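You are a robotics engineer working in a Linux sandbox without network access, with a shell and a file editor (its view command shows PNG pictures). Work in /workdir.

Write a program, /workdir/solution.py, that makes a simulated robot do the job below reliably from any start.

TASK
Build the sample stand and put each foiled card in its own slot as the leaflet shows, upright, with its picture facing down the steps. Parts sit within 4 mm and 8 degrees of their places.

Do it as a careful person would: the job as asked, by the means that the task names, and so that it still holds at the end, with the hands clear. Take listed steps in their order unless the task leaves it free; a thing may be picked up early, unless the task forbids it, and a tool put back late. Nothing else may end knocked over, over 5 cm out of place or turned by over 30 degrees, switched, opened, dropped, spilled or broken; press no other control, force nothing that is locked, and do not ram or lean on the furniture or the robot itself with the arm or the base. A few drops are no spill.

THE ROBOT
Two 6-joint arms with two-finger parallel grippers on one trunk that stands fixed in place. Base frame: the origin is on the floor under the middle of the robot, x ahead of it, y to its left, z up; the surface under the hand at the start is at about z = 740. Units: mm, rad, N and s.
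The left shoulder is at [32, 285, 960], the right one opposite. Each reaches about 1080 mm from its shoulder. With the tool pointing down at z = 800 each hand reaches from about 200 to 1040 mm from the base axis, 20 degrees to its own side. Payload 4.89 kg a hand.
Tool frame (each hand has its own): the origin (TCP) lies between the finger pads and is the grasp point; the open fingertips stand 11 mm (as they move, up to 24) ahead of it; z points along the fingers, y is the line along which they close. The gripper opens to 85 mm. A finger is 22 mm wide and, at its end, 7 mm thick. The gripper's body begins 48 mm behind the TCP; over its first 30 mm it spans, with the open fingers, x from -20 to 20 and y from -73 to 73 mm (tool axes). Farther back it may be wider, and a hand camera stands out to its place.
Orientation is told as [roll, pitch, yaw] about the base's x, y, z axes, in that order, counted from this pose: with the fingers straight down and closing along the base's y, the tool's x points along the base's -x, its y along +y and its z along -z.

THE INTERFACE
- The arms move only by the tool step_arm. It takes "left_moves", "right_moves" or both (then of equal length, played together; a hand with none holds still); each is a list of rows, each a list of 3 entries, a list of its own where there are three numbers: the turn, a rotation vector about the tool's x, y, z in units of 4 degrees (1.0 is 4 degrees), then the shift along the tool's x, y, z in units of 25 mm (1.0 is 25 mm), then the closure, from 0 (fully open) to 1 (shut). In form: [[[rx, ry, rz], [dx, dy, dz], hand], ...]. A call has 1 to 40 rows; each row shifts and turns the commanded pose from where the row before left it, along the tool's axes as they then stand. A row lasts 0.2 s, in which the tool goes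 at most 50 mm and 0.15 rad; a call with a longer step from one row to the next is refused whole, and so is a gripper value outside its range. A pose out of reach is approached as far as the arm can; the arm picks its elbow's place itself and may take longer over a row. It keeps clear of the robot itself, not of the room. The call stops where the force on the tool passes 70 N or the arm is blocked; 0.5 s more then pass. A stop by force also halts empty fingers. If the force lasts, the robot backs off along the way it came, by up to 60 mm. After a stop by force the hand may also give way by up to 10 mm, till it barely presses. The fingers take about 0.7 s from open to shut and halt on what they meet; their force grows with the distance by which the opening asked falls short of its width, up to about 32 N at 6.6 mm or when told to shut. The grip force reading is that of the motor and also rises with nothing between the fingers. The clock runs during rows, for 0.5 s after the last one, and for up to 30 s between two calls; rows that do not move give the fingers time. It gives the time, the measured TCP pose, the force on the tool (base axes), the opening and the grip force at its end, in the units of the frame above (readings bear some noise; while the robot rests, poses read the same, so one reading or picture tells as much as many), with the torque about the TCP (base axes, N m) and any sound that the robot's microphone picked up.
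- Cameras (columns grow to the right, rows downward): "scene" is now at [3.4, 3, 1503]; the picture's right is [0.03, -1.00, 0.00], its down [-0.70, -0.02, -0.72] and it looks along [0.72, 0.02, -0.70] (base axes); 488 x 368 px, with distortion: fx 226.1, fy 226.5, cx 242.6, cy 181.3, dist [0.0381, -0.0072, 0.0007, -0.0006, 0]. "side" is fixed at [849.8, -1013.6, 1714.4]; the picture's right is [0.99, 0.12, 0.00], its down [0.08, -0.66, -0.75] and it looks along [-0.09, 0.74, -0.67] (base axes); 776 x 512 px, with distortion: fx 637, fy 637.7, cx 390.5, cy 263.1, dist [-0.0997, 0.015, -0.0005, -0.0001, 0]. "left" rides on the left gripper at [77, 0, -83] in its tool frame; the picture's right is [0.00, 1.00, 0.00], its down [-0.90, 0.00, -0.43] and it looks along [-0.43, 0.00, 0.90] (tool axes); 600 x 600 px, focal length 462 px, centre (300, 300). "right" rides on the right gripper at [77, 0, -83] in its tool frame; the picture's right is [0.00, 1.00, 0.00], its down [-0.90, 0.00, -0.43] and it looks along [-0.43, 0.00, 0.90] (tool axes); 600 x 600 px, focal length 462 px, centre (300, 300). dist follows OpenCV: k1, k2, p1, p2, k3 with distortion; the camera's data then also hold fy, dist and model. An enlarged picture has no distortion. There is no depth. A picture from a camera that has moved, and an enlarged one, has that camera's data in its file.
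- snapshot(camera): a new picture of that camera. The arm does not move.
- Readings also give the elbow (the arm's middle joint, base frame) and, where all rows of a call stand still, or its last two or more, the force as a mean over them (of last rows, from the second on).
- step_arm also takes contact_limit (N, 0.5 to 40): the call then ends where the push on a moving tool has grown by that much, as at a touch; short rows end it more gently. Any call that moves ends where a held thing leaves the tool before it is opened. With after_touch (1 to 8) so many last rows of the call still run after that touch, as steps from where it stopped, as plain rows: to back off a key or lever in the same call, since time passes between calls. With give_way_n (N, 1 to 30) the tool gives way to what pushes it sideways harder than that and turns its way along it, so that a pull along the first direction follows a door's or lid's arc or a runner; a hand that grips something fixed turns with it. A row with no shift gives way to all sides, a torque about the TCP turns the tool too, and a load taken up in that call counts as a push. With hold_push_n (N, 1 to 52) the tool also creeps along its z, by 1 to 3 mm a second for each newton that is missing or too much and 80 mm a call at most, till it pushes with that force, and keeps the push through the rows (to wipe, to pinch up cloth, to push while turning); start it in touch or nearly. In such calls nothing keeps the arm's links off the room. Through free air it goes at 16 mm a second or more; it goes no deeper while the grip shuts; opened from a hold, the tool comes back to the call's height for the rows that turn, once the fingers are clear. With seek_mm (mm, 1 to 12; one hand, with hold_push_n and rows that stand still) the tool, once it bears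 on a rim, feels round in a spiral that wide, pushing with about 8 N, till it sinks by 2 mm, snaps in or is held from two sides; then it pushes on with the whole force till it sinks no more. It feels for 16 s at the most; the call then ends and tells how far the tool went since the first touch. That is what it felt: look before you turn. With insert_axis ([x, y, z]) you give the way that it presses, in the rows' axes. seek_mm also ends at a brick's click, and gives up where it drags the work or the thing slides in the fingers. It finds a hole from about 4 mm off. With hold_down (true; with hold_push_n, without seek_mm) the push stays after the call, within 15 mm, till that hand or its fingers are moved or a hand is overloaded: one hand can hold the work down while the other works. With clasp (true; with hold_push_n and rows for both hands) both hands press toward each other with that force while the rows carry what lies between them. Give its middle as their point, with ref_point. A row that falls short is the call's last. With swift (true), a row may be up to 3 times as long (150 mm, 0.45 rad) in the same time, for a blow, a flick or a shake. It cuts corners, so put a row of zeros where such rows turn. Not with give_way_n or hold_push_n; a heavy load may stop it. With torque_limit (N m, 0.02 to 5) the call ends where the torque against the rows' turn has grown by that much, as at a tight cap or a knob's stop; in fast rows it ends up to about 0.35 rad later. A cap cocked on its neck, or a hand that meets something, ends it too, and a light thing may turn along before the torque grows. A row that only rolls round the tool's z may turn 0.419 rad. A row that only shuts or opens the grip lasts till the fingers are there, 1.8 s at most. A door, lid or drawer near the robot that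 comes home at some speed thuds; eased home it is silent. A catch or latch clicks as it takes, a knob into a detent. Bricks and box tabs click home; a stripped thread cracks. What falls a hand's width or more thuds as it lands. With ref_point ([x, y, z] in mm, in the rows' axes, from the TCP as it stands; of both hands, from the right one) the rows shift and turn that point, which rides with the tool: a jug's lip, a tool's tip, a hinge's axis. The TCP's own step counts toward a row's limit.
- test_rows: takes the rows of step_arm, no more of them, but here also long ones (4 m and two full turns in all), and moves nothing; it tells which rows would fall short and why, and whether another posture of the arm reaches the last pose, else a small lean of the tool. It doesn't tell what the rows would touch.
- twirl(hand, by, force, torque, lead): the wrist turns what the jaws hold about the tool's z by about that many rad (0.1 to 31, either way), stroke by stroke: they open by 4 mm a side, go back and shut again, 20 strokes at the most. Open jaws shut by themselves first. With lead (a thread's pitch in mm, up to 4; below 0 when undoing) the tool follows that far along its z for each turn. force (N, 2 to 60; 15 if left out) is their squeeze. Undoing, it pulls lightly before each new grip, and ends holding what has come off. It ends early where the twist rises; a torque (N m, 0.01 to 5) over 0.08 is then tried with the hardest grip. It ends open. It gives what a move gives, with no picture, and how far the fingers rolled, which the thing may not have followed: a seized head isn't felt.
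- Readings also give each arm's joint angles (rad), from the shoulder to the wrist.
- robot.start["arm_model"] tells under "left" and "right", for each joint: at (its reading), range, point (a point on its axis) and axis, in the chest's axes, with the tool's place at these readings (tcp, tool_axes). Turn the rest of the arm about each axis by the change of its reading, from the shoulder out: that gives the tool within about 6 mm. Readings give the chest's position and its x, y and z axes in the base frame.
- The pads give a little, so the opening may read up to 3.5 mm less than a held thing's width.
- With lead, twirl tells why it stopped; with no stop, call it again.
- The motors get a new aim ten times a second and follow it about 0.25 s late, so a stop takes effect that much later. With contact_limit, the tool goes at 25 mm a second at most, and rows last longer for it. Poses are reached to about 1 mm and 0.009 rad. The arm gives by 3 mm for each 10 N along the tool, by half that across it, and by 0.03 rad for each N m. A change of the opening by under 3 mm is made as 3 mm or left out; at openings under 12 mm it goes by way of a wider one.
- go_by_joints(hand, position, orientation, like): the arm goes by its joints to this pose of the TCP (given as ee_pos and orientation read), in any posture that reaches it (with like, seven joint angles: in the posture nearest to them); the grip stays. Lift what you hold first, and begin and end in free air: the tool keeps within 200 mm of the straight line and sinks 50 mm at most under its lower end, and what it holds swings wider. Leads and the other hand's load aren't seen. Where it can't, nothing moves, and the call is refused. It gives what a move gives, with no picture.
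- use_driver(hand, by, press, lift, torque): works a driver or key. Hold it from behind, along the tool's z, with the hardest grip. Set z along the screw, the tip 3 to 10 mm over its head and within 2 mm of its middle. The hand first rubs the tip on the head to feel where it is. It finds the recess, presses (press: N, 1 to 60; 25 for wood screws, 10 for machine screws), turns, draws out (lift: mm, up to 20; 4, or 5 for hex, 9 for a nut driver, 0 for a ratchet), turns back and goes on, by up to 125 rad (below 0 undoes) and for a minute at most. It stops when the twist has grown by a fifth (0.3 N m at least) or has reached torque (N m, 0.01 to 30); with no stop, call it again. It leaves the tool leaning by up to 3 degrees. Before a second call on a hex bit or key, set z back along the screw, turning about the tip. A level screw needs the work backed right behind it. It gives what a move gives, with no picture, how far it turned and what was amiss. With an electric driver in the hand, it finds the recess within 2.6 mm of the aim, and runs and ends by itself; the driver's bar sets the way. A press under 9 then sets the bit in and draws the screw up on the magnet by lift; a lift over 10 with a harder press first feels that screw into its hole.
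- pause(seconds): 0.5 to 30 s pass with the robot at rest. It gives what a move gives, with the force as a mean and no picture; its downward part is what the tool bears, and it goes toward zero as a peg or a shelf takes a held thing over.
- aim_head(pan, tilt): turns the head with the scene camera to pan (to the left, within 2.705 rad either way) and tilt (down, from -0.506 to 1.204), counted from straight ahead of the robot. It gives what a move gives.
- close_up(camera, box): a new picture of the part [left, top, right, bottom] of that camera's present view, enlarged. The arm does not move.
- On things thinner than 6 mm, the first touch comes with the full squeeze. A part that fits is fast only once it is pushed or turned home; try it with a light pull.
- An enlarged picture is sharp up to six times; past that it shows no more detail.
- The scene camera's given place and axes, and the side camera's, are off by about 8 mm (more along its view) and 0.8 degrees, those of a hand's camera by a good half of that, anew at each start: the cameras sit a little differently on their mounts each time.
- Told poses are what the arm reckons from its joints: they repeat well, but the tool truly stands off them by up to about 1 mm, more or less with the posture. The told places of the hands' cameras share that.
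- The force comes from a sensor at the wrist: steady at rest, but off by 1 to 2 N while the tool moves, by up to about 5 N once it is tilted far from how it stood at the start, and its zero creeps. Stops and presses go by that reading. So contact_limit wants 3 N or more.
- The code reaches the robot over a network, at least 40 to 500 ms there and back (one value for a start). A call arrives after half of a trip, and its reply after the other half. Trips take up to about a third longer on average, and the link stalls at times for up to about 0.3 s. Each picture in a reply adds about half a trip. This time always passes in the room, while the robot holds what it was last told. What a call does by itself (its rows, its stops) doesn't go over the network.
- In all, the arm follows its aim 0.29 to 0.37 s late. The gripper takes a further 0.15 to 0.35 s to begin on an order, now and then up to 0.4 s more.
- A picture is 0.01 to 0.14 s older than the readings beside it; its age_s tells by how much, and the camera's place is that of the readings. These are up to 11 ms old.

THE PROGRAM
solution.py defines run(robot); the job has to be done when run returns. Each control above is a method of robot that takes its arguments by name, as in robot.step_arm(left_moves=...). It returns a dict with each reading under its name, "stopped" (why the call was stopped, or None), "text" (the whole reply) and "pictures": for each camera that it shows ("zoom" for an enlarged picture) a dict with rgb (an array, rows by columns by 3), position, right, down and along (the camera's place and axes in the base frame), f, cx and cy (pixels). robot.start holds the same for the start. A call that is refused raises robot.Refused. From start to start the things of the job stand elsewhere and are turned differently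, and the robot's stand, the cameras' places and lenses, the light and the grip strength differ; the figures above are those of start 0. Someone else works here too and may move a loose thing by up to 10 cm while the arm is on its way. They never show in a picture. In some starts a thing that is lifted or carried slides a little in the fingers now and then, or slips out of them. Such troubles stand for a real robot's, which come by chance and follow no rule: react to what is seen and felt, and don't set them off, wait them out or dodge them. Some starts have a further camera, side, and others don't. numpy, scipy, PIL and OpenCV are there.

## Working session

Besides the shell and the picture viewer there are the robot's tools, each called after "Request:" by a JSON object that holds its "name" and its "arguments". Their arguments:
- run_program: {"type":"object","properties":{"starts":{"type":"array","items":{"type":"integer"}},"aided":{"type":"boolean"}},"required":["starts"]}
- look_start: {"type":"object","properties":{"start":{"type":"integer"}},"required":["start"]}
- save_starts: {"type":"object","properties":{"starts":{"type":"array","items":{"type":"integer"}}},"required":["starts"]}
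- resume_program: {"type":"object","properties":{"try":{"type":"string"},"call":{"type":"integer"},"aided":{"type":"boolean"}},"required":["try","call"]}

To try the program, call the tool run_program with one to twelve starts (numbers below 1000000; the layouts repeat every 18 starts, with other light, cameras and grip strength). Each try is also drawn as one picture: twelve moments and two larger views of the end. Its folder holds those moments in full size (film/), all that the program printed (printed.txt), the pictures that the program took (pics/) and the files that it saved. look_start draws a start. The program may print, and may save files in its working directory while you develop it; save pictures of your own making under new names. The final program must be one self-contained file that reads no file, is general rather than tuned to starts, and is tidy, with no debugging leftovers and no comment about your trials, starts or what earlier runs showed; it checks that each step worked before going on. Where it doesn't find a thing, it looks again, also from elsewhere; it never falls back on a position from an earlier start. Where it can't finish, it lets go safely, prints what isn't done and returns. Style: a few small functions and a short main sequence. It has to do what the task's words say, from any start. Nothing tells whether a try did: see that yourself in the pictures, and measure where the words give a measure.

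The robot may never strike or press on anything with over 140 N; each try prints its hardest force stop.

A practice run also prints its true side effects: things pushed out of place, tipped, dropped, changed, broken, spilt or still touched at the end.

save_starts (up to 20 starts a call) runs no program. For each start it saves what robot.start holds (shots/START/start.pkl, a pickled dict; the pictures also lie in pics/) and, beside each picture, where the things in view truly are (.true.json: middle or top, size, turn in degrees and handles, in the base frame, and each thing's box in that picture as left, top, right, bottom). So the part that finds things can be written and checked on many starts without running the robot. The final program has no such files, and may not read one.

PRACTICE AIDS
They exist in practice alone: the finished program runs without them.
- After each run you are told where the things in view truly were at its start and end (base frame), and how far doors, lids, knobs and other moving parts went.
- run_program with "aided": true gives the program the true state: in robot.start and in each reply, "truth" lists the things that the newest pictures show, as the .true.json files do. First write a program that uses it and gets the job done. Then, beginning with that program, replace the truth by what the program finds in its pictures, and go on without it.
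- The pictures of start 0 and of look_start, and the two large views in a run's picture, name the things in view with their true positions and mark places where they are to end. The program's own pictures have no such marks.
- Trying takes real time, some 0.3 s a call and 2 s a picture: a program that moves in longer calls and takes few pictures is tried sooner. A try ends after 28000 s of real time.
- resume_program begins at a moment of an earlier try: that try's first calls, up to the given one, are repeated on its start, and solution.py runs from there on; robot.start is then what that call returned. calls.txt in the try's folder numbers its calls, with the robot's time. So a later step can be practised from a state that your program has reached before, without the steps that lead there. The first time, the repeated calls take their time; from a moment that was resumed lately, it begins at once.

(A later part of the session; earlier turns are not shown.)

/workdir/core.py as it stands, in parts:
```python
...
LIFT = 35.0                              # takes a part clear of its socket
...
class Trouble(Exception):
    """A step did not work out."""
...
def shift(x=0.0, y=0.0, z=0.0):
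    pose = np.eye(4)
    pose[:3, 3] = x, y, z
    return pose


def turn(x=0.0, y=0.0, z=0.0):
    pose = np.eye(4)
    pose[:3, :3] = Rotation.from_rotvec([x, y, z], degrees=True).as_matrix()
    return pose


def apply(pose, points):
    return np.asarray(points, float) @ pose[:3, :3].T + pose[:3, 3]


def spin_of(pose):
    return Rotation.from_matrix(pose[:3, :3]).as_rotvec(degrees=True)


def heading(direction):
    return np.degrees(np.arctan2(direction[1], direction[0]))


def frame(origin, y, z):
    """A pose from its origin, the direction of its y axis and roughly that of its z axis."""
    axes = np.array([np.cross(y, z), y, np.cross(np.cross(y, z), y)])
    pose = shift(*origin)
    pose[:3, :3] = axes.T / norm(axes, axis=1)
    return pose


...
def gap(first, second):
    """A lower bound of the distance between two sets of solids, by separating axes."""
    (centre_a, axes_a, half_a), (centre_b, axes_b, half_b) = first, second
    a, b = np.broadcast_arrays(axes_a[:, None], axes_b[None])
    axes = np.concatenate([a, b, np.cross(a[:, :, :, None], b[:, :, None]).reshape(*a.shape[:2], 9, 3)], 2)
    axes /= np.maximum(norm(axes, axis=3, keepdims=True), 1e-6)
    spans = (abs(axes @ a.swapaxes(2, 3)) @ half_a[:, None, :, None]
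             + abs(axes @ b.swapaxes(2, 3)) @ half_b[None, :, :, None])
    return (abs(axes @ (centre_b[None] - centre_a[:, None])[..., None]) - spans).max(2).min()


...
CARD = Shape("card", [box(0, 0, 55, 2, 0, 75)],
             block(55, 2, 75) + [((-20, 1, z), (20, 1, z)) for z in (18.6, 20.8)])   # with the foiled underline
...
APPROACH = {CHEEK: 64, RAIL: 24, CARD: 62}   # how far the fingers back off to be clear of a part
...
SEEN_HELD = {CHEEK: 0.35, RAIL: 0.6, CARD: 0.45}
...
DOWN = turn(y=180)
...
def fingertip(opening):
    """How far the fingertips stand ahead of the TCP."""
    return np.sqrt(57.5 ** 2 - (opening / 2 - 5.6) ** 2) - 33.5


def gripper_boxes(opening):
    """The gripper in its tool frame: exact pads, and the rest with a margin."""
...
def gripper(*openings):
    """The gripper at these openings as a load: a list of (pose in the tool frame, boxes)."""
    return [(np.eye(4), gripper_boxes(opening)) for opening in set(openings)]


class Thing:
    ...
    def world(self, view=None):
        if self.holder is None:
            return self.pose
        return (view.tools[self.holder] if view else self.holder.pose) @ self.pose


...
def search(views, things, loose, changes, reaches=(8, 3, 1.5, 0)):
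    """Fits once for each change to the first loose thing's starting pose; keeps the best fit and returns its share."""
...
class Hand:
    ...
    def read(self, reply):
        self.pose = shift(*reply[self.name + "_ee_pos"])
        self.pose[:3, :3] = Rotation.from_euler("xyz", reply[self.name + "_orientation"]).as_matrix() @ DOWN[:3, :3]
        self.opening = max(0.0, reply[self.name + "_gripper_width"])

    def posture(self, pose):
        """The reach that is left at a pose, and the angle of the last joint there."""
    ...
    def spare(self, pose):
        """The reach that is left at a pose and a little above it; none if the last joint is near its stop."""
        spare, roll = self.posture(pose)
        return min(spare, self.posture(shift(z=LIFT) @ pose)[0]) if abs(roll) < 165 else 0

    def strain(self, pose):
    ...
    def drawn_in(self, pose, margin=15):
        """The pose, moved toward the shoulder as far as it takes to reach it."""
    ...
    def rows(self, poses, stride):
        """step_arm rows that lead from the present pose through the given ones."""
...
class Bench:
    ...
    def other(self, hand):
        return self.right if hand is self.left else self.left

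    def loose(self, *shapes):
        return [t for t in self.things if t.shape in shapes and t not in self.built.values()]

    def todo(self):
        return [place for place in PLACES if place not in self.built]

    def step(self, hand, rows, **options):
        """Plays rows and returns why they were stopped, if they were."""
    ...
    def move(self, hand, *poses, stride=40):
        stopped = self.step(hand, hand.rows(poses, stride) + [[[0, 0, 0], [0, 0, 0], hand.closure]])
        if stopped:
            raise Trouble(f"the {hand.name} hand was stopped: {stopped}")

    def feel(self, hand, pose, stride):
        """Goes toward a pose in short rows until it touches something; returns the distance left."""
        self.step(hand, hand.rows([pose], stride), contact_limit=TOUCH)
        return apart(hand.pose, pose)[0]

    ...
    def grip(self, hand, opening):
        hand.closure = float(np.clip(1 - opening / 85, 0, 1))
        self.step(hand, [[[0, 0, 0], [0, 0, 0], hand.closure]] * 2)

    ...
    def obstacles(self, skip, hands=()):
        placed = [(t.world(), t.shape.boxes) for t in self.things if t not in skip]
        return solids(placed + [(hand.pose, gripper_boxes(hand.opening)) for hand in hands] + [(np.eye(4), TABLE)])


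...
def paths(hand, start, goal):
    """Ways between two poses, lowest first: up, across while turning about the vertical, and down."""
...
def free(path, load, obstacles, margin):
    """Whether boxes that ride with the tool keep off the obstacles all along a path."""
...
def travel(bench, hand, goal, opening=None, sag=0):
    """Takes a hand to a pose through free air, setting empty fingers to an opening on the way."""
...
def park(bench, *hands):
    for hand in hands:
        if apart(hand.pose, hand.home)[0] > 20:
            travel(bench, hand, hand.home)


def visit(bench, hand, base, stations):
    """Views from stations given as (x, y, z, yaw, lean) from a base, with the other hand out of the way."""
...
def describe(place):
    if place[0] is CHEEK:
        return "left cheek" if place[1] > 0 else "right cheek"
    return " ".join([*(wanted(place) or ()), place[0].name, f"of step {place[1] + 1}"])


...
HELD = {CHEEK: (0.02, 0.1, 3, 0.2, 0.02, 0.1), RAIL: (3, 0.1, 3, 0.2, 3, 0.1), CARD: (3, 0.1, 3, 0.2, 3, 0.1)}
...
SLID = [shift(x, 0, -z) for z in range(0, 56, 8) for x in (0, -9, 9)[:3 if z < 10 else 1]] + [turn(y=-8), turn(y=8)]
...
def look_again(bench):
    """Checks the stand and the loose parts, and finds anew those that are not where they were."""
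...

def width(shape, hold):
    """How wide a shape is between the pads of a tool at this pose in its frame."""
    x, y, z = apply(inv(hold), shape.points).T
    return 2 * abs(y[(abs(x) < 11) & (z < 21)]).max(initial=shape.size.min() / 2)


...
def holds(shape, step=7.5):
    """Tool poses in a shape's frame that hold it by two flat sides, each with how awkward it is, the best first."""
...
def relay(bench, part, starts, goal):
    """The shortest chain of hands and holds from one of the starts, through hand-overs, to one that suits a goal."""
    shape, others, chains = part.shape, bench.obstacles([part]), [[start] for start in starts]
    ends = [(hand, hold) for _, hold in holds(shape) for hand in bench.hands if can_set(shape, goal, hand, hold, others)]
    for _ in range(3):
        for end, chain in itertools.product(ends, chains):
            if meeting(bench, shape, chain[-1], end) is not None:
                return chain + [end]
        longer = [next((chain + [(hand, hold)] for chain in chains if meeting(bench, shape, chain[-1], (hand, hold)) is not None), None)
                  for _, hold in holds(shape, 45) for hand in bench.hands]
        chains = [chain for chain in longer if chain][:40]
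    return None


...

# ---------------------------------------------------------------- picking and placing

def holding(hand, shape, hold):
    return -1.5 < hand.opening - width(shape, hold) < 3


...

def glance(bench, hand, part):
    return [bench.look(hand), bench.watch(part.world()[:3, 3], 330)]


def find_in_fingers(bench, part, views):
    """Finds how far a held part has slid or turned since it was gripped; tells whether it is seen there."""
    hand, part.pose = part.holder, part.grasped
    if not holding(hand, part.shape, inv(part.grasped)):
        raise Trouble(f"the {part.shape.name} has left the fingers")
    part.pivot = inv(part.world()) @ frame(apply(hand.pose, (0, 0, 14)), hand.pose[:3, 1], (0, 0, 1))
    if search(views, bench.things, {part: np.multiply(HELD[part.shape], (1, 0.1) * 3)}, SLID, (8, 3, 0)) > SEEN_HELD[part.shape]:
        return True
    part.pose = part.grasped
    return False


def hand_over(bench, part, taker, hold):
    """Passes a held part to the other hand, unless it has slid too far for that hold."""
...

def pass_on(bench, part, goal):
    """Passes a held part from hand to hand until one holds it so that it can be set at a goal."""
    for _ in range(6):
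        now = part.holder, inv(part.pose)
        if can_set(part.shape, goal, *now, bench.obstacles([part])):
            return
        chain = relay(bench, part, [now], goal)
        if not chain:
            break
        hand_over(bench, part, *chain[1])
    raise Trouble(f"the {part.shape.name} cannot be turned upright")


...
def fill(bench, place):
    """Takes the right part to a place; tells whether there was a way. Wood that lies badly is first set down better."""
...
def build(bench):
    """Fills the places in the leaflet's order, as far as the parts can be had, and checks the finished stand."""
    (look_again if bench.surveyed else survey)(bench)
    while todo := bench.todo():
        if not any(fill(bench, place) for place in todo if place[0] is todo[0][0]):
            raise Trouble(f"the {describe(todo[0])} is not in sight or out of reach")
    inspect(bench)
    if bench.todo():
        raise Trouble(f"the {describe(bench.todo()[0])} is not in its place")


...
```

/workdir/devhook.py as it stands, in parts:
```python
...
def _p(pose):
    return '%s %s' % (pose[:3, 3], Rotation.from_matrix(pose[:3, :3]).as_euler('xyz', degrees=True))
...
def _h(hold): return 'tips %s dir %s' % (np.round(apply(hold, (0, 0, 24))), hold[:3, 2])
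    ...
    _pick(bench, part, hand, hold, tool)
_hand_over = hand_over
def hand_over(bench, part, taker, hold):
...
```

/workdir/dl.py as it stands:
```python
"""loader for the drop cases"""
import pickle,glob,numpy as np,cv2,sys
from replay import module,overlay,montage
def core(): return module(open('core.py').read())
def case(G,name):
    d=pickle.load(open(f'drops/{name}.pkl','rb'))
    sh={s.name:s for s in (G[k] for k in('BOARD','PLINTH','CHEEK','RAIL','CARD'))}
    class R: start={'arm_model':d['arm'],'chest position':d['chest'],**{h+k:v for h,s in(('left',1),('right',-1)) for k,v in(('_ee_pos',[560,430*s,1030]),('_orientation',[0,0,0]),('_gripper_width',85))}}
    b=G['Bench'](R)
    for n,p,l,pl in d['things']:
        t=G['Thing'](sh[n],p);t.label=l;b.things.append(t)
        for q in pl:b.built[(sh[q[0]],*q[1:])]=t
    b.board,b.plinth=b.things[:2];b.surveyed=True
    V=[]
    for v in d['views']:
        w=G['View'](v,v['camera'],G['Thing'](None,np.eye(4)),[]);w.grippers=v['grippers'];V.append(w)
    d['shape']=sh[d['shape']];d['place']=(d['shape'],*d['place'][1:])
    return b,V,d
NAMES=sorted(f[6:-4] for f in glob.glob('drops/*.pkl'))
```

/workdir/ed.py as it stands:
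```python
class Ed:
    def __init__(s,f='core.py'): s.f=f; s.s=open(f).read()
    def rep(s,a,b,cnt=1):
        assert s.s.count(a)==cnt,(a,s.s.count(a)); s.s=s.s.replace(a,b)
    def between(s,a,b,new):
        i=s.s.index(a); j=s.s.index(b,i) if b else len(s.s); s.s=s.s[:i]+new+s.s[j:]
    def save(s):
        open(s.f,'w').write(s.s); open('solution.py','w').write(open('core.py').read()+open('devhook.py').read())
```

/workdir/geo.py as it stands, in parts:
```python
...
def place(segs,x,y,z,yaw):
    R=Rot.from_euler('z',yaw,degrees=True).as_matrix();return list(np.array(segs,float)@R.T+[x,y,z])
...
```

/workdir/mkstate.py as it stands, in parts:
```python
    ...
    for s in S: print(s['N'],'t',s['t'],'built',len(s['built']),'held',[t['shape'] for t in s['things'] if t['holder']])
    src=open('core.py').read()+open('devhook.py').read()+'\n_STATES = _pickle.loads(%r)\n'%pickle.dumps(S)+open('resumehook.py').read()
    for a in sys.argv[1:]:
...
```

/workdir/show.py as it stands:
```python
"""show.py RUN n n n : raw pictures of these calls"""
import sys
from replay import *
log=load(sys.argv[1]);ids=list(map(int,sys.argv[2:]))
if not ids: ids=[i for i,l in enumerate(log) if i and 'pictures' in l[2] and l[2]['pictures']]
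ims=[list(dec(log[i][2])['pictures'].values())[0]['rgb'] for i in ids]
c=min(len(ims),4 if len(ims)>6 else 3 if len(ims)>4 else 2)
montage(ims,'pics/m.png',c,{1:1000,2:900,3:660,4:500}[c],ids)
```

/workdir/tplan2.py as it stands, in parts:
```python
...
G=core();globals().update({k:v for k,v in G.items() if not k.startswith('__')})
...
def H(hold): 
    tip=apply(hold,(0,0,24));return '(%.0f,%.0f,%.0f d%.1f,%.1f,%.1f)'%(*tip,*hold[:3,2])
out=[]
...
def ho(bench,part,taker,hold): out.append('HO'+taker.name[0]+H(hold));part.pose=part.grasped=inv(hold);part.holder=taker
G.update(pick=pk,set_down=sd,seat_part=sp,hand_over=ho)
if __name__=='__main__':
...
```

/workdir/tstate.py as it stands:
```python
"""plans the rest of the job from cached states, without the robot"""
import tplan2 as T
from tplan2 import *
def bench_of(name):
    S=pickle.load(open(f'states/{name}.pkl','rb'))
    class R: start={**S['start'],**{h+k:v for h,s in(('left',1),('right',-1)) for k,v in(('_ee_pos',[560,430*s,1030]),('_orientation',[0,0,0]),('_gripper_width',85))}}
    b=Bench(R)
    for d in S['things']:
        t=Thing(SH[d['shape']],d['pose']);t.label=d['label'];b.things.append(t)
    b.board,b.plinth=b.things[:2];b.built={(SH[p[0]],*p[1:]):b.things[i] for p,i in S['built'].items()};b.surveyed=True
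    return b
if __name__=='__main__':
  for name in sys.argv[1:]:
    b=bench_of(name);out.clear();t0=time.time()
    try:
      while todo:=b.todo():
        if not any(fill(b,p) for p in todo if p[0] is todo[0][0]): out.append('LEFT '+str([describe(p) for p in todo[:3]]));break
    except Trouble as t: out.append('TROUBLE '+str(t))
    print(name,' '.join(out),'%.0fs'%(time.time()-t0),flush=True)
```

```bash
cd /workdir && python3 - <<'EOF'
from ed import Ed
e=Ed()
e.rep('''        """The reach that is left at a pose and a little above it; none if the last joint is near its stop."""
        spare, roll = self.posture(pose)
        return min(spare, self.posture(shift(z=LIFT) @ pose)[0]) if abs(roll) < 165 else 0
''','''        """The reach that is left at a pose, above it and behind it; none if the last joint is near its stop."""
        spare, roll = self.posture(pose)
        near = (self.posture(each)[0] for each in (shift(z=LIFT) @ pose, pose @ shift(z=-55)))
        return min(spare, *near) if abs(roll) < 165 else 0
''')
e.rep('''    hand, part.pose = part.holder, part.grasped
    if not holding(hand, part.shape, inv(part.grasped)):
        raise Trouble(f"the {part.shape.name} has left the fingers")
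    part.pivot = inv(part.world()) @ frame(apply(hand.pose, (0, 0, 14)), hand.pose[:3, 1], (0, 0, 1))
    if search(views, bench.things, {part: np.multiply(HELD[part.shape], (1, 0.1) * 3)}, SLID, (8, 3, 0)) > SEEN_HELD[part.shape]:
        return True
    part.pose = part.grasped
    return False
''','''    hand, part.pose = part.holder, part.grasped
    if not holding(hand, part.shape, inv(part.grasped)):
        raise Trouble(f"the {part.shape.name} has left the fingers")
    part.pivot = inv(part.world()) @ frame(apply(hand.pose, (0, 0, 14)), hand.pose[:3, 1], (0, 0, 1))
    for play in (0.1, 6):   # square between the pads, or else a little askew
        doubts = np.multiply(HELD[part.shape], (1, play) * 3)
        if search(views, bench.things, {part: doubts}, SLID, (8, 3, 0)) > SEEN_HELD[part.shape]:
            return True
        part.pose = part.grasped
    return False
''')
e.rep("for _, hold in holds(shape, 45) for hand in bench.hands]\n        chains = [chain for chain in longer if chain][:40]","for _, hold in holds(shape, 15) for hand in bench.hands]\n        chains = [chain for chain in longer if chain]")
e.rep('''# ---------------------------------------------------------------- picking and placing
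''','''def rim(lean):
    """In a card's frame, a tool at the middle of its top edge, or of the edge this far round, that points into it."""
    return shift(*CARD.middle) @ turn(y=lean) @ shift(z=CARD.size[0 if lean % 180 else 2] / 2) @ DOWN


def scoops(bench, card):
    """The hand, the hold and the tool's pose for each way to get one open finger under an edge of a lying card."""
    others, pads = bench.obstacles([card]), [(np.eye(4), gripper_boxes(85)[[4, 8]])]
    for lean, depth, yaw, hand in itertools.product((0, 90, -90, 180), (18, 13, 8), (0, 180), bench.hands):
        edge = card.pose @ rim(lean) @ turn(z=yaw)
        up, pitch = np.sign(edge[2, 1]), SCOOP_PITCH + np.degrees(np.arcsin(edge[2, 2]))
        tool = edge @ turn(x=up * pitch) @ shift(0, up * 40, depth - fingertip(85))
        way = [tool @ shift(z=-APPROACH[CARD] - 20), tool]
        if (abs(edge[2, 1]) > 0.85 and tool[0, 2] > 0.7 and hand.spare(tool) > 30 and free(way, pads, others, -1)
                and free([shift(z=12) @ pose for pose in way], gripper(85, 2), others, 1)):
            yield hand, rim(lean) @ turn(z=yaw) @ shift(z=depth - fingertip(2)), tool


def slides(bench, card):
    """The hand and its way for each means to slide a lying card until it stands out over the rack's or board's front."""
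    others, middle = bench.obstacles([card]), apply(card.pose, CARD.middle)
    x, y, z = apply(inv(bench.board.pose), middle)
    front, lanes = (-125, (-265, -300, -230)) if abs(x) < 125 and abs(y + 265) < 80 else (-160, y + np.array([0, 50, -50]))
    now = shift(*middle) @ turn(z=heading(card.pose[:2, 2]))
    for along, lean, lane, yaw, hand in itertools.product((0, 25, -25), (0, 90, -90, 180), lanes, (90, -90, 0, 180), bench.hands):
        opening = 48 if yaw % 180 and not along else 30
        press = shift(along, 0, fingertip(opening) + 2) @ turn(z=yaw) @ DOWN
        inset = CARD.size[0 if lean % 180 else 2] / 2 - OVERHANG
        start, goal = now @ press, bench.board.pose @ shift(front + inset, lane, z) @ turn(z=180 + lean) @ press
        load = gripper(opening) + [(inv(start) @ shift(z=2) @ card.pose, CARD.boxes)]
        for path in itertools.islice(paths(hand, start, goal), 3 * (min(map(hand.spare, (start, goal))) > 10)):
            if free(path, load, others, 0):
                yield hand, opening, path


# ---------------------------------------------------------------- picking and placing
''')
e.rep('''def width(shape, hold):''','''SCOOP_PITCH = 25   # how steeply the tool points down to scoop up a lying card
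OVERHANG = 18      # how far such a card is slid out over an edge


def width(shape, hold):''')
e.rep('''def glance(bench, hand, part):''','''def scoop(bench, card, hand, hold, tool):
    """Slips the lower finger under a lying card's edge, so that the closing fingers tilt it up, and lifts it."""
    park(bench, bench.other(hand))
    travel(bench, hand, tool @ shift(z=-APPROACH[CARD]), 85)
    bench.feel(hand, tool @ shift(z=-12), 5)
    if bench.feel(hand, tool @ shift(z=3), 0.8) > 7:
        raise Trouble("the finger did not get under the card")
    bench.feel(hand, shift(*4 * tool[:2, 2], 1.5) @ hand.pose, 1)
    bench.move(hand, shift(z=5) @ hand.pose, stride=2)
    bench.grip(hand, 0)
    if not holding(hand, CARD, hold):
        raise Trouble("the card is not in the grip")
    card.origin, bench.focus = card.pose, card.pose[:2, 3]
    card.pose, card.grasped, card.holder = inv(hold), inv(hold), hand
    bench.move(hand, shift(z=LIFT) @ hand.pose, stride=8)


def slide(bench, card):
    """Slides a lying card under the fingertips to where it can be scooped up; tells whether there was a way."""
    for hand, opening, path in slides(bench, card):
        park(bench, bench.other(hand))
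        travel(bench, hand, hand.drawn_in(shift(z=45) @ path[0], 5), opening)
        bench.feel(hand, shift(z=8) @ path[0], 4)
        bench.feel(hand, shift(z=-15) @ path[0], 1)
        way = [shift(z=hand.pose[2, 3] - path[0][2, 3]) @ pose for pose in path]
        bench.step(hand, hand.rows([hand.pose] * 3 + way, 6), hold_push_n=6)
        bench.move(hand, shift(z=LIFT) @ hand.pose, stride=5)
        card.pose = path[-1] @ inv(path[0]) @ card.pose
        bench.focus = card.pose[:2, 3]
        return True
    return False


def glance(bench, hand, part):''')
e.rep('''            pass_on(bench, part, goal)
            return goal
    return None
''','''            pass_on(bench, part, goal)
            return goal
    for way in scoops(bench, part) if part.shape is CARD else ():
        scoop(bench, part, *way)
        pass_on(bench, part, goals[0])
        return goals[0]
    return None
''')
e.rep('''    while todo := bench.todo():
        if not any(fill(bench, place) for place in todo if place[0] is todo[0][0]):
            raise Trouble(f"the {describe(todo[0])} is not in sight or out of reach")
''','''    slid = 0
    while todo := bench.todo():
        if not any(fill(bench, place) for place in todo if place[0] is todo[0][0]):
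            if todo[0][0] is not CARD or slid > 3 or not any(slide(bench, card) for card in bench.loose(CARD)):
                raise Trouble(f"the {describe(todo[0])} is not in sight or out of reach")
            slid += 1
            look_again(bench)
''')
e.save()
s=open('tplan2.py').read()
s=s.replace("G.update(pick=pk,","""def sc(bench,part,hand,hold,tool):
    out.append('SCOOP'+hand.name[0]+H(hold)+str(tool[:3,2])+str(tool[:3,0]));part.pose=part.grasped=inv(hold);part.holder=hand
def sl(bench,card):
    for hand,opening,path in slides(bench,card):
        card.pose=path[-1]@inv(path[0])@card.pose;q=inv(bench.board.pose)@card.pose;m=apply(q,CARD.middle)
        out.append('SLIDE%s op%d turn%.0f to %s up %s'%(hand.name[0],opening,sum(spin_of(b@inv(a))[2] for a,b in zip(path,path[1:])),np.round(m),q[:3,2]))
        z=25 if m[1]<-185 and m[0]>-125 else 13
        card.pose=bench.board.pose@frame((m[0],m[1],z),(0,0,np.sign(q[2,1])),q[:3,2])@shift(*-CARD.middle)
        return True
    return False
def rest(b,stop=lambda todo:False):
    n=0
    while (todo:=b.todo()) and not stop(todo):
        if not any(fill(b,p) for p in todo if p[0] is todo[0][0]):
            n+=1
            if todo[0][0] is not CARD or n>3 or not any(sl(b,c) for c in b.loose(CARD)): out.append('LEFT '+str([describe(p) for p in todo[:3]]));break
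G.update(scoop=sc,pick=pk,""")
i=s.index("      while todo:=b.todo():");j=s.index("    except Trouble as t")
s=s[:i]+"      rest(b,lambda todo:todo[0][0] is CARD and d['shape'] is not CARD)\n"+s[j:]
open('tplan2.py','w').write(s)
s=open('tstate.py').read()
i=s.index("      while todo:=b.todo():");j=s.index("    except Trouble as t")
s=s[:i]+"      rest(b)\n"+s[j:]
open('tstate.py','w').write(s)
EOF
tail -12 runs/024_start3017/calls.txt | tr '\n' ';'; awk '$1>=440 && $1<=470' runs/024_start3017/calls.txt | tr '\n' ';'
(timeout 570 python3 mkstate.py 024_start3017:523 > /tmp/a.txt 2>&1 &) ; python3 tstate.py 024_start3020_445; python3 tplan2.py 013 015 016
```

```text
515 1010.9 s step_arm;516 1015.2 s step_arm;517 1015.2 s snapshot;518 1019.4 s step_arm;519 1019.4 s snapshot;520 1023.6 s step_arm;521 1023.6 s snapshot;522 1027.8 s step_arm;523 1027.8 s snapshot;524 1032.2 s step_arm;525 1032.2 s close_up;526 1032.3 s close_up;440 862.7 s step_arm;441 862.8 s close_up;442 862.9 s close_up;443 873.7 s step_arm;444 873.7 s snapshot;445 875.0 s step_arm;446 879.9 s step_arm;447 881.5 s step_arm;448 883.4 s step_arm;449 887.5 s step_arm;450 887.6 s snapshot;451 887.7 s close_up;452 890.5 s step_arm;453 891.4 s step_arm;454 891.4 s snapshot;455 891.5 s close_up;456 892.6 s step_arm;457 893.5 s step_arm;458 894.3 s step_arm;459 897.3 s step_arm;460 900.5 s step_arm;461 902.0 s step_arm;462 904.0 s step_arm;463 904.0 s snapshot;464 904.2 s close_up;465 906.5 s step_arm;466 911.6 s step_arm;467 916.7 s step_arm;468 916.7 s snapshot;469 921.0 s step_arm;470 921.1 s close_up;024_start3020_445 ca:r(-0,0,57 d-0.7,0.0,-0.7)tilt45 HOl(18,0,18 d-1.0,0.0,0.3) HOr(0,0,20 d0.1,0.0,-1.0) | 4s
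013_0 ca:r(0,0,58 d0.0,0.0,-1.0)tilt1 | ca:r | ca:r | ca:r | ca:r | ca:r | ca:r | ca:r | ca:r | 4s
013_1 ca:r(0,0,58 d0.0,0.0,-1.0)tilt0 | ca:r | ca:r | ca:r | ca:r | ca:r | ca:r | ca:r | SLIDEl op30 turn3 to [-141.  -69.   28.] up [-0.93  0.   -0.37] SCOOPl(0,0,67 d0.0,0.0,-1.0)[ 0.91 -0.   -0.42][-0. -1.  0.] | 4s
013_2 ca:r(0,0,58 d0.0,0.0,-1.0)tilt0 | ca:r(-0,0,21 d-0.3,0.0,-1.0)tilt36 | ca:r | ca:r | ca:r | ca:r | ca:r | ca:r | SLIDEl op30 turn3 to [-141.  -69.   28.] up [-0.93 -0.   -0.37] SCOOPl(0,0,67 d0.0,0.0,-1.0)[ 0.91 -0.   -0.42][-0. -1.  0.] | 4s
015_0 ca:l(18,0,62 d-0.4,0.0,-0.9)tilt25 | ca:r | ca:r | ca:r | ca:r | 2s
015_1 SCOOPr(0,0,13 d-0.0,0.0,1.0)[ 0.91  0.03 -0.42][-0.04  1.   -0.01] HOl(-18,0,18 d1.0,0.0,-0.3) HOr(0,0,19 d0.0,0.0,-1.0) | ca:r | ca:r | ca:r | LEFT ['cream wreath card of step 2'] 2s
016_0 ca:r(0,0,35 d0.7,0.0,-0.7)tilt45 | ca:r | ca:r | 1s
016_1 ca:r(0,0,35 d0.7,0.0,-0.7)tilt45 | ca:r | SLIDEr op48 turn-180 to [-106. -265.   26.] up [-1.  0.  0.] SCOOPr(0,0,57 d0.0,0.0,-1.0)[ 0.91 -0.   -0.42][-0.  1. -0.] HOl(18,0,42 d-0.9,0.0,-0.5) HOr(0,0,23 d0.4,0.0,-0.9) | 2s
016_2 ca:r(0,0,35 d0.7,0.0,-0.7)tilt45 | SLIDEr op48 turn-180 to [-105. -265.   26.] up [-1.  0.  0.] SCOOPr(0,0,57 d0.0,0.0,-1.0)[ 0.91 -0.   -0.42][-0.  1. -0.] HOl(18,0,42 d-0.9,0.0,-0.5) HOr(0,0,23 d0.4,0.0,-0.9) | LEFT ['cream star card of step 3'] 2s
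```

```bash
cd /workdir && pkill -f mkstate; python3 - <<'EOF'
from ed import Ed
e=Ed()
e.rep('''.reshape(*a.shape[:2], 9, 3)], 2)
    axes /= np.maximum(norm(axes, axis=3, keepdims=True), 1e-6)
''','''.reshape(*a.shape[:2], 9, 3) + 1e-9], 2)
    axes /= norm(axes, axis=3, keepdims=True)
''')
e.save()
s=open('devhook.py').read()
s=s.replace("_hand_over = hand_over","""_scoop = scoop
def scoop(bench, part, hand, hold, tool):
    print('PLAN', part.shape.name, part.label, 'SCOOP', hand.name, 'tool z', tool[:3, 2], 'x', tool[:3, 0], _h(hold), 'spare %.0f' % hand.spare(tool), tool[:3, 3])
    _scoop(bench, part, hand, hold, tool)
_slide = slide
def slide(bench, card):
    a = _p(card.pose @ shift(*CARD.middle)); out = _slide(bench, card); print('SLID', out, a, '->', _p(card.pose @ shift(*CARD.middle)), 'up', card.pose[:3, 2])
    return out
_hand_over = hand_over""")
open('devhook.py','w').write(s)
EOF
python3 tplan2.py 016_1; timeout 560 python3 mkstate.py 024_start3017:524
```

```text
016_1 ca:r(0,0,35 d0.7,0.0,-0.7)tilt45 | ca:r | SLIDEr op48 turn-180 to [-106. -265.   26.] up [-1.  0.  0.] SCOOPl(0,0,67 d0.0,0.0,-1.0)[ 0.91 -0.   -0.42][-0.  1. -0.] HOr(-18,0,17 d0.9,0.0,-0.5) HOl(-0,0,34 d-0.6,0.0,-0.8) | 2s
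524 t 1032.2 built 13 held []
```

```bash
cd /workdir && python3 - <<'EOF'
from ed import Ed
e=Ed()
e.rep('''    def loose(self, *shapes):''','''    def nearest(self, point):
        """Both hands, first the one on a point's side."""
        return self.hands if point[1] > 0 else self.hands[::-1]

    def loose(self, *shapes):''')
e.rep("(18, 13, 8), (0, 180), bench.hands)","(18, 13, 8), (0, 180), bench.nearest(card.pose[:, 3]))")
e.rep("(90, -90, 0, 180), bench.hands)","(90, -90, 0, 180), bench.nearest(middle))")
e.rep("visit(bench, bench.left if point[1] > 0 else bench.right, shift","visit(bench, bench.nearest(point)[0], shift")
e.save()
EOF
python3 tstate.py 024_start3017_524; python3 mkstate.py 024_start3017:524
```

```text
024_start3017_524 SLIDEr op48 turn-90 to [-105. -265.   26.] up [-1.  0. -0.] SCOOPr(0,0,67 d0.0,0.0,-1.0)[ 0.91 -0.   -0.42][ 0.  1. -0.] | 1s
524 t 1032.2 built 13 held []
```

Request:
{"name": "resume_program", "arguments": {"try": "024_start3017", "call": 524}}

```text
start 3017: the program ran to its end; ended at 1470 s after 186 calls; force stops 0; side effects: none; picture: runs/025_start3017/film.png
truly, at the start (base frame, mm): stepped cheek middle [720.0, 355.0, 798.0], turned -90.0 degrees; stepped cheek middle [886.0, 355.0, 798.0], turned -90.0 degrees; card rail middle [803.0, 290.0, 761.0], turned 0.0 degrees; flower sample middle [753.0, -283.0, 789.0], turned -90.0 degrees; star sample middle [853.0, -197.0, 789.0], turned -90.0 degrees; wreath sample middle [703.0, -197.0, 789.0], turned -90.0 degrees; card rail middle [749.0, 196.0, 761.0], turned 17.0 degrees; star sample middle [803.0, -283.0, 789.0], turned -90.0 degrees; wreath sample middle [903.0, -197.0, 789.0], turned -90.0 degrees; flower sample middle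 [703.0, -283.0, 789.0], turned -90.0 degrees; card rail middle [953.0, -37.0, 761.0], turned -94.0 degrees; wreath sample middle [803.0, -197.0, 789.0], turned -90.0 degrees; flower sample middle [753.0, -197.0, 789.0], turned -90.0 degrees; star sample middle [853.0, -283.0, 789.0], turned -90.0 degrees; work board middle [803.0, 25.0, 752.0], turned -90.0 degrees; stand plinth middle [813.0, 5.0, 761.0], turned -90.0 degrees
truly, at the end (base frame, mm): stepped cheek middle [816.0, -100.0, 806.0], turned -90.0 degrees; stepped cheek middle [814.0, 110.0, 806.0], turned -90.0 degrees; card rail middle [815.0, 5.0, 825.0], turned 91.0 degrees; flower sample middle [773.0, 68.0, 833.0], turned -89.0 degrees; star sample middle [727.0, -239.0, 765.0], turned 102.0 degrees; wreath sample middle [772.0, -59.0, 833.0], turned -90.0 degrees; card rail middle [771.0, 4.0, 799.0], turned -89.0 degrees; star sample middle [814.0, 69.0, 859.0], turned -89.0 degrees; wreath sample middle [815.0, 5.0, 859.0], turned -89.0 degrees; flower sample middle [816.0, -59.0, 859.0], turned -89.0 degrees; card rail middle [858.0, 6.0, 851.0], turned -89.0 degrees; wreath sample middle [860.0, 70.0, 885.0], turned -89.0 degrees; flower sample middle [858.0, 5.0, 885.0], turned -89.0 degrees; star sample middle [861.0, -58.0, 885.0], turned -89.0 degrees; folded blue t-shirt middle [824.0, 525.0, 771.0], turned -89.0 degrees; folded blue t-shirt middle [823.0, 516.0, 750.0], turned -91.0 degrees
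l went [ 42.7   9.7 -21.5] left 0.88 F [-3.2, -2.3, 0.7] T [0.09, 0.0, 0.29] 
   #180 STOP stopped in row 17 (right hand): touch
   #180 feel went [ 9.8  1.8 -4.2] left 4.69 F [-2.1, -2.3, 1.5] T [0.12, -0.02, 0.34] 
   #181 feel went [3.1 0.7 1.1] left 0.60 F [-2.6, -2.6, 0.3] T [0.12, -0.01, 0.35] 
   #183 grip 0 -> 0.0  25.2 N  F [-2.6, -2.2, 0.5]
Setback: the card is not in the grip.
   #184 grip 10 -> 9.9  0.1 N  F [-2.6, -2.3, 0.3]
Not done: blue star card of step 1



                                                                                                                                                                                                                                                                                                                                                                                                                                                                                                                                                                                                                                                                                                                                                                                                                                                                                                                                                                                                                                                                                                                                                                                                                                                                                                                                                                                                                                                                                                                                                                                                                                                                                                                                                                                                                                                                                                                                                                                                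                                                                                
cpu 30.2 calls 187
```

```bash
cd /workdir && grep -v "SEATED\|fit(" runs/025_start3017/printed.txt | cut -c1-210 | head -70; ls runs/025_start3017/film
```

```text
RESUMED 524 1032.2 1032.2
AGAIN card ('blue', 'star') [ 773.71 -207.29  766.47] normal [-0.03  0.    1.  ] up [-0. -1.  0.]
AGAIN lacking [] built 13
   #22 feel went [ -1.   -0.4 -38.3] left 0.77 F [-0.8, -0.4, -0.1] T [0.05, -0.1, 0.06] 
   #23 STOP stopped in row 13 (right hand): touch
   #23 feel went [ 0.   0.2 -9.2] left 13.31 F [-0.5, -0.6, 0.7] T [0.11, -0.05, 0.04] 
SLID True [ 773.71 -207.29  766.47] [90.   -1.44 -0.  ] -> [ 697.56 -240.02  766.47] [ 89.97  -1.46 -90.  ] up [-1.  0.  0.]
   #44 search(10 views) card 0.95 d=-0.16 -0.06 0.93 -0.86 0.38 -4.27
   #44 search(10 views) card 0.95 d=0.01 0.12 -0.03 -0.28 0.02 -0.36
AGAIN card ('blue', 'star') [ 725.47 -241.11  765.37] normal [-0.   -0.01  1.  ] up [-0.67 -0.74 -0.01]
AGAIN lacking [] built 13
   #46 feel went [  1.9  -1.7 -38.4] left 0.96 F [-0.7, -0.5, -0.1] T [0.07, -0.07, 0.06] 
   #47 STOP stopped in row 11 (right hand): touch
   #47 feel went [-0.3  0.2 -8.5] left 14.35 F [-0.9, -0.3, 0.4] T [0.05, -0.1, 0.06] 
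SLID True [ 725.47 -241.11  765.37] [ 90.35   0.1  -42.38] -> [ 697.56 -240.02  765.37] [ 90.32   0.08 -90.  ] up [-1.    0.   -0.01]
   #68 search(10 views) card 0.93 d=-0.13 0.74 0.58 3.56 -0.79 -3.08
   #68 search(10 views) card 0.93 d=-0.03 0.13 0.02 0.12 0.04 -0.06
AGAIN card ('blue', 'star') [ 712.25 -243.99  765.76] normal [ 0. -0.  1.] up [-0.92 -0.39  0.  ]
AGAIN lacking [] built 13
   #70 feel went [  0.5  -0.3 -35.5] left 0.84 F [-0.8, -0.4, -0.1] T [0.07, -0.11, 0.05] 
   #71 STOP stopped in row 13 (right hand): touch
   #71 feel went [-0.1  0.4 -9.6] left 13.86 F [-0.7, -0.6, 0.5] T [0.08, -0.07, 0.05] 
SLID True [ 712.25 -243.99  765.76] [ 89.81   0.26 -66.94] -> [ 697.56 -240.02  765.76] [ 89.79   0.23 -90.  ] up [-1.  0.  0.]
   #92 search(10 views) card 0.94 d=0.18 -1.72 0.43 -1.49 -0.48 -1.24
   #92 search(10 views) card 0.94 d=-0.00 -0.00 0.00 -0.00 0.00 -0.00
AGAIN card ('blue', 'star') [ 704.61 -243.8   765.5 ] normal [0.01 0.   1.  ] up [-0.98 -0.21  0.01]
AGAIN lacking [] built 13
PLAN card ('blue', 'star') SCOOP right tool z [ 0.89  0.19 -0.42] x [-0.21  0.98 -0.  ] tips [ 0.  0. 67.] dir [ 0.  0. -1.] spare 425 [ 682.15 -248.55  803.06]
   #94 feel went [ 43.5   9.2 -20. ] left 0.86 F [-2.6, -1.8, 0.2] T [0.08, -0.05, 0.25] 
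   #95 STOP stopped in row 20 (right hand): touch
   #95 feel went [13.   2.4 -5.5] left 1.83 F [-2.8, -2.2, 0.9] T [0.13, -0.05, 0.32] 
   #96 STOP stopped in row 3 (right hand): touch
   #96 feel went [0.3 0.  0. ] left 3.65 F [-3.0, -2.4, 0.1] T [0.12, -0.05, 0.32] 
   #98 grip 0 -> 2.3  33.4 N  F [-2.4, -2.0, 0.3]
   #99 STOP stopped in row 5 (right hand): the held thing left the tool
Setback: the right hand was stopped: stopped in row 5 (right hand): the held thing left the tool; the commanded pose is now the measured one.
   #100 grip 10 -> 9.9  0.0 N  F [-2.3, -2.3, 0.4]
AGAIN card ('blue', 'star') [ 705.88 -243.62  765.58] normal [-0.01 -0.    1.  ] up [0.98 0.21 0.01]
AGAIN lacking [] built 13
PLAN card ('blue', 'star') SCOOP right tool z [ 0.89  0.19 -0.42] x [-0.21  0.98 -0.  ] tips [0. 0. 8.] dir [-0.  0.  1.] spare 424 [ 683.43 -248.37  802.6 ]
   #123 feel went [ 44.8   9.9 -19.9] left 0.65 F [-2.7, -1.7, 0.2] T [0.08, -0.04, 0.24] 
   #124 STOP stopped in row 18 (right hand): touch
   #124 feel went [ 9.9  2.5 -5. ] left 3.62 F [-2.4, -2.0, 1.2] T [0.13, 0.01, 0.31] 
   #125 STOP stopped in row 4 (right hand): touch
   #125 feel went [3.9 0.5 1. ] left 0.66 F [-3.6, -2.6, 0.3] T [0.1, 0.03, 0.31] 
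   #127 grip 0 -> 0.0  28.4 N  F [-2.7, -1.9, 0.4]
Setback: the card is not in the grip.
   #128 grip 10 -> 9.9  0.1 N  F [-2.6, -2.0, 0.4]
AGAIN card ('blue', 'star') [ 706.21 -243.62  765.41] normal [-0.01 -0.01  1.  ] up [0.98 0.21 0.01]
AGAIN lacking [] built 13
PLAN card ('blue', 'star') SCOOP right tool z [ 0.89  0.19 -0.42] x [-0.21  0.98  0.  ] tips [0. 0. 8.] dir [-0.  0.  1.] spare 423 [ 683.78 -248.5   802.33]
   #151 feel went [ 44.3   8.8 -21.3] left 0.66 F [-2.5, -2.1, 0.5] T [0.1, 0.02, 0.29] 
   #152 STOP stopped in row 17 (right hand): touch
   #152 feel went [10.5  2.2 -4.2] left 3.51 F [-2.0, -2.0, 1.7] T [0.09, 0.0, 0.29] 
   #153 feel went [3.2 0.6 1.3] left 0.43 F [-3.3, -2.7, 0.6] T [0.11, 0.03, 0.32] 
   #155 grip 0 -> 0.0  30.5 N  F [-2.5, -2.3, 0.1]
Setback: the card is not in the grip.
   #156 grip 10 -> 9.9  0.1 N  F [-2.6, -2.5, 0.2]
AGAIN card ('blue', 'star') [ 706.65 -243.69  765.55] normal [-0.01 -0.01  1.  ] up [0.98 0.21 0.01]
AGAIN lacking [] built 13
PLAN card ('blue', 'star') SCOOP right tool z [ 0.89  0.19 -0.42] x [-0.21  0.98  0.  ] tips [0. 0. 8.] dir [-0.  0.  1.] spare 423 [ 684.24 -248.61  802.44]
   #179 feel went [ 42.7   9.7 -21.5] left 0.88 F [-3.2, -2.3, 0.7] T [0.09, 0.0, 0.29] 
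   #180 STOP stopped in row 17 (right hand): touch
   #180 feel went [ 9.8  1.8 -4.2] left 4.69 F [-2.1, -2.3, 1.5] T [0.12, -0.02, 0.34] 
   #181 feel went [3.1 0.7 1.1] left 0.60 F [-2.6, -2.6, 0.3] T [0.12, -0.01, 0.35] 
   #183 grip 0 -> 0.0  25.2 N  F [-2.6, -2.2, 0.5]
Setback: the card is not in the grip.
   #184 grip 10 -> 9.9  0.1 N  F [-2.6, -2.3, 0.3]
Not done: blue star card of step 1

00_0s.png
01_46s.png
02_114s.png
03_176s.png
04_250s.png
05_356s.png
06_498s.png
07_697s.png
08_961s.png
09_1126s.png
10_1326s.png
11_1470s.png
```

```bash
cd /workdir && grep -n "FLIPPED" runs/025_start3017/printed.txt; awk '$4!="step_arm"' runs/025_start3017/calls.txt | sed -n '/^61[0-9]\|^62[0-9]\|^63[0-9]\|^64[0-9]/p' | tr '\n' ';'; python3 show.py 025_start3017 81 83 110 112
```

```text
611 1230.8 s snapshot;613 1235.0 s snapshot;615 1238.5 s close_up;616 1238.5 s close_up;628 1279.3 s snapshot;630 1283.7 s close_up;632 1287.5 s snapshot;634 1289.6 s snapshot;636 1293.8 s snapshot;638 1298.0 s snapshot;640 1302.2 s snapshot;642 1306.3 s snapshot;644 1309.9 s close_up;645 1310.0 s close_up;
```

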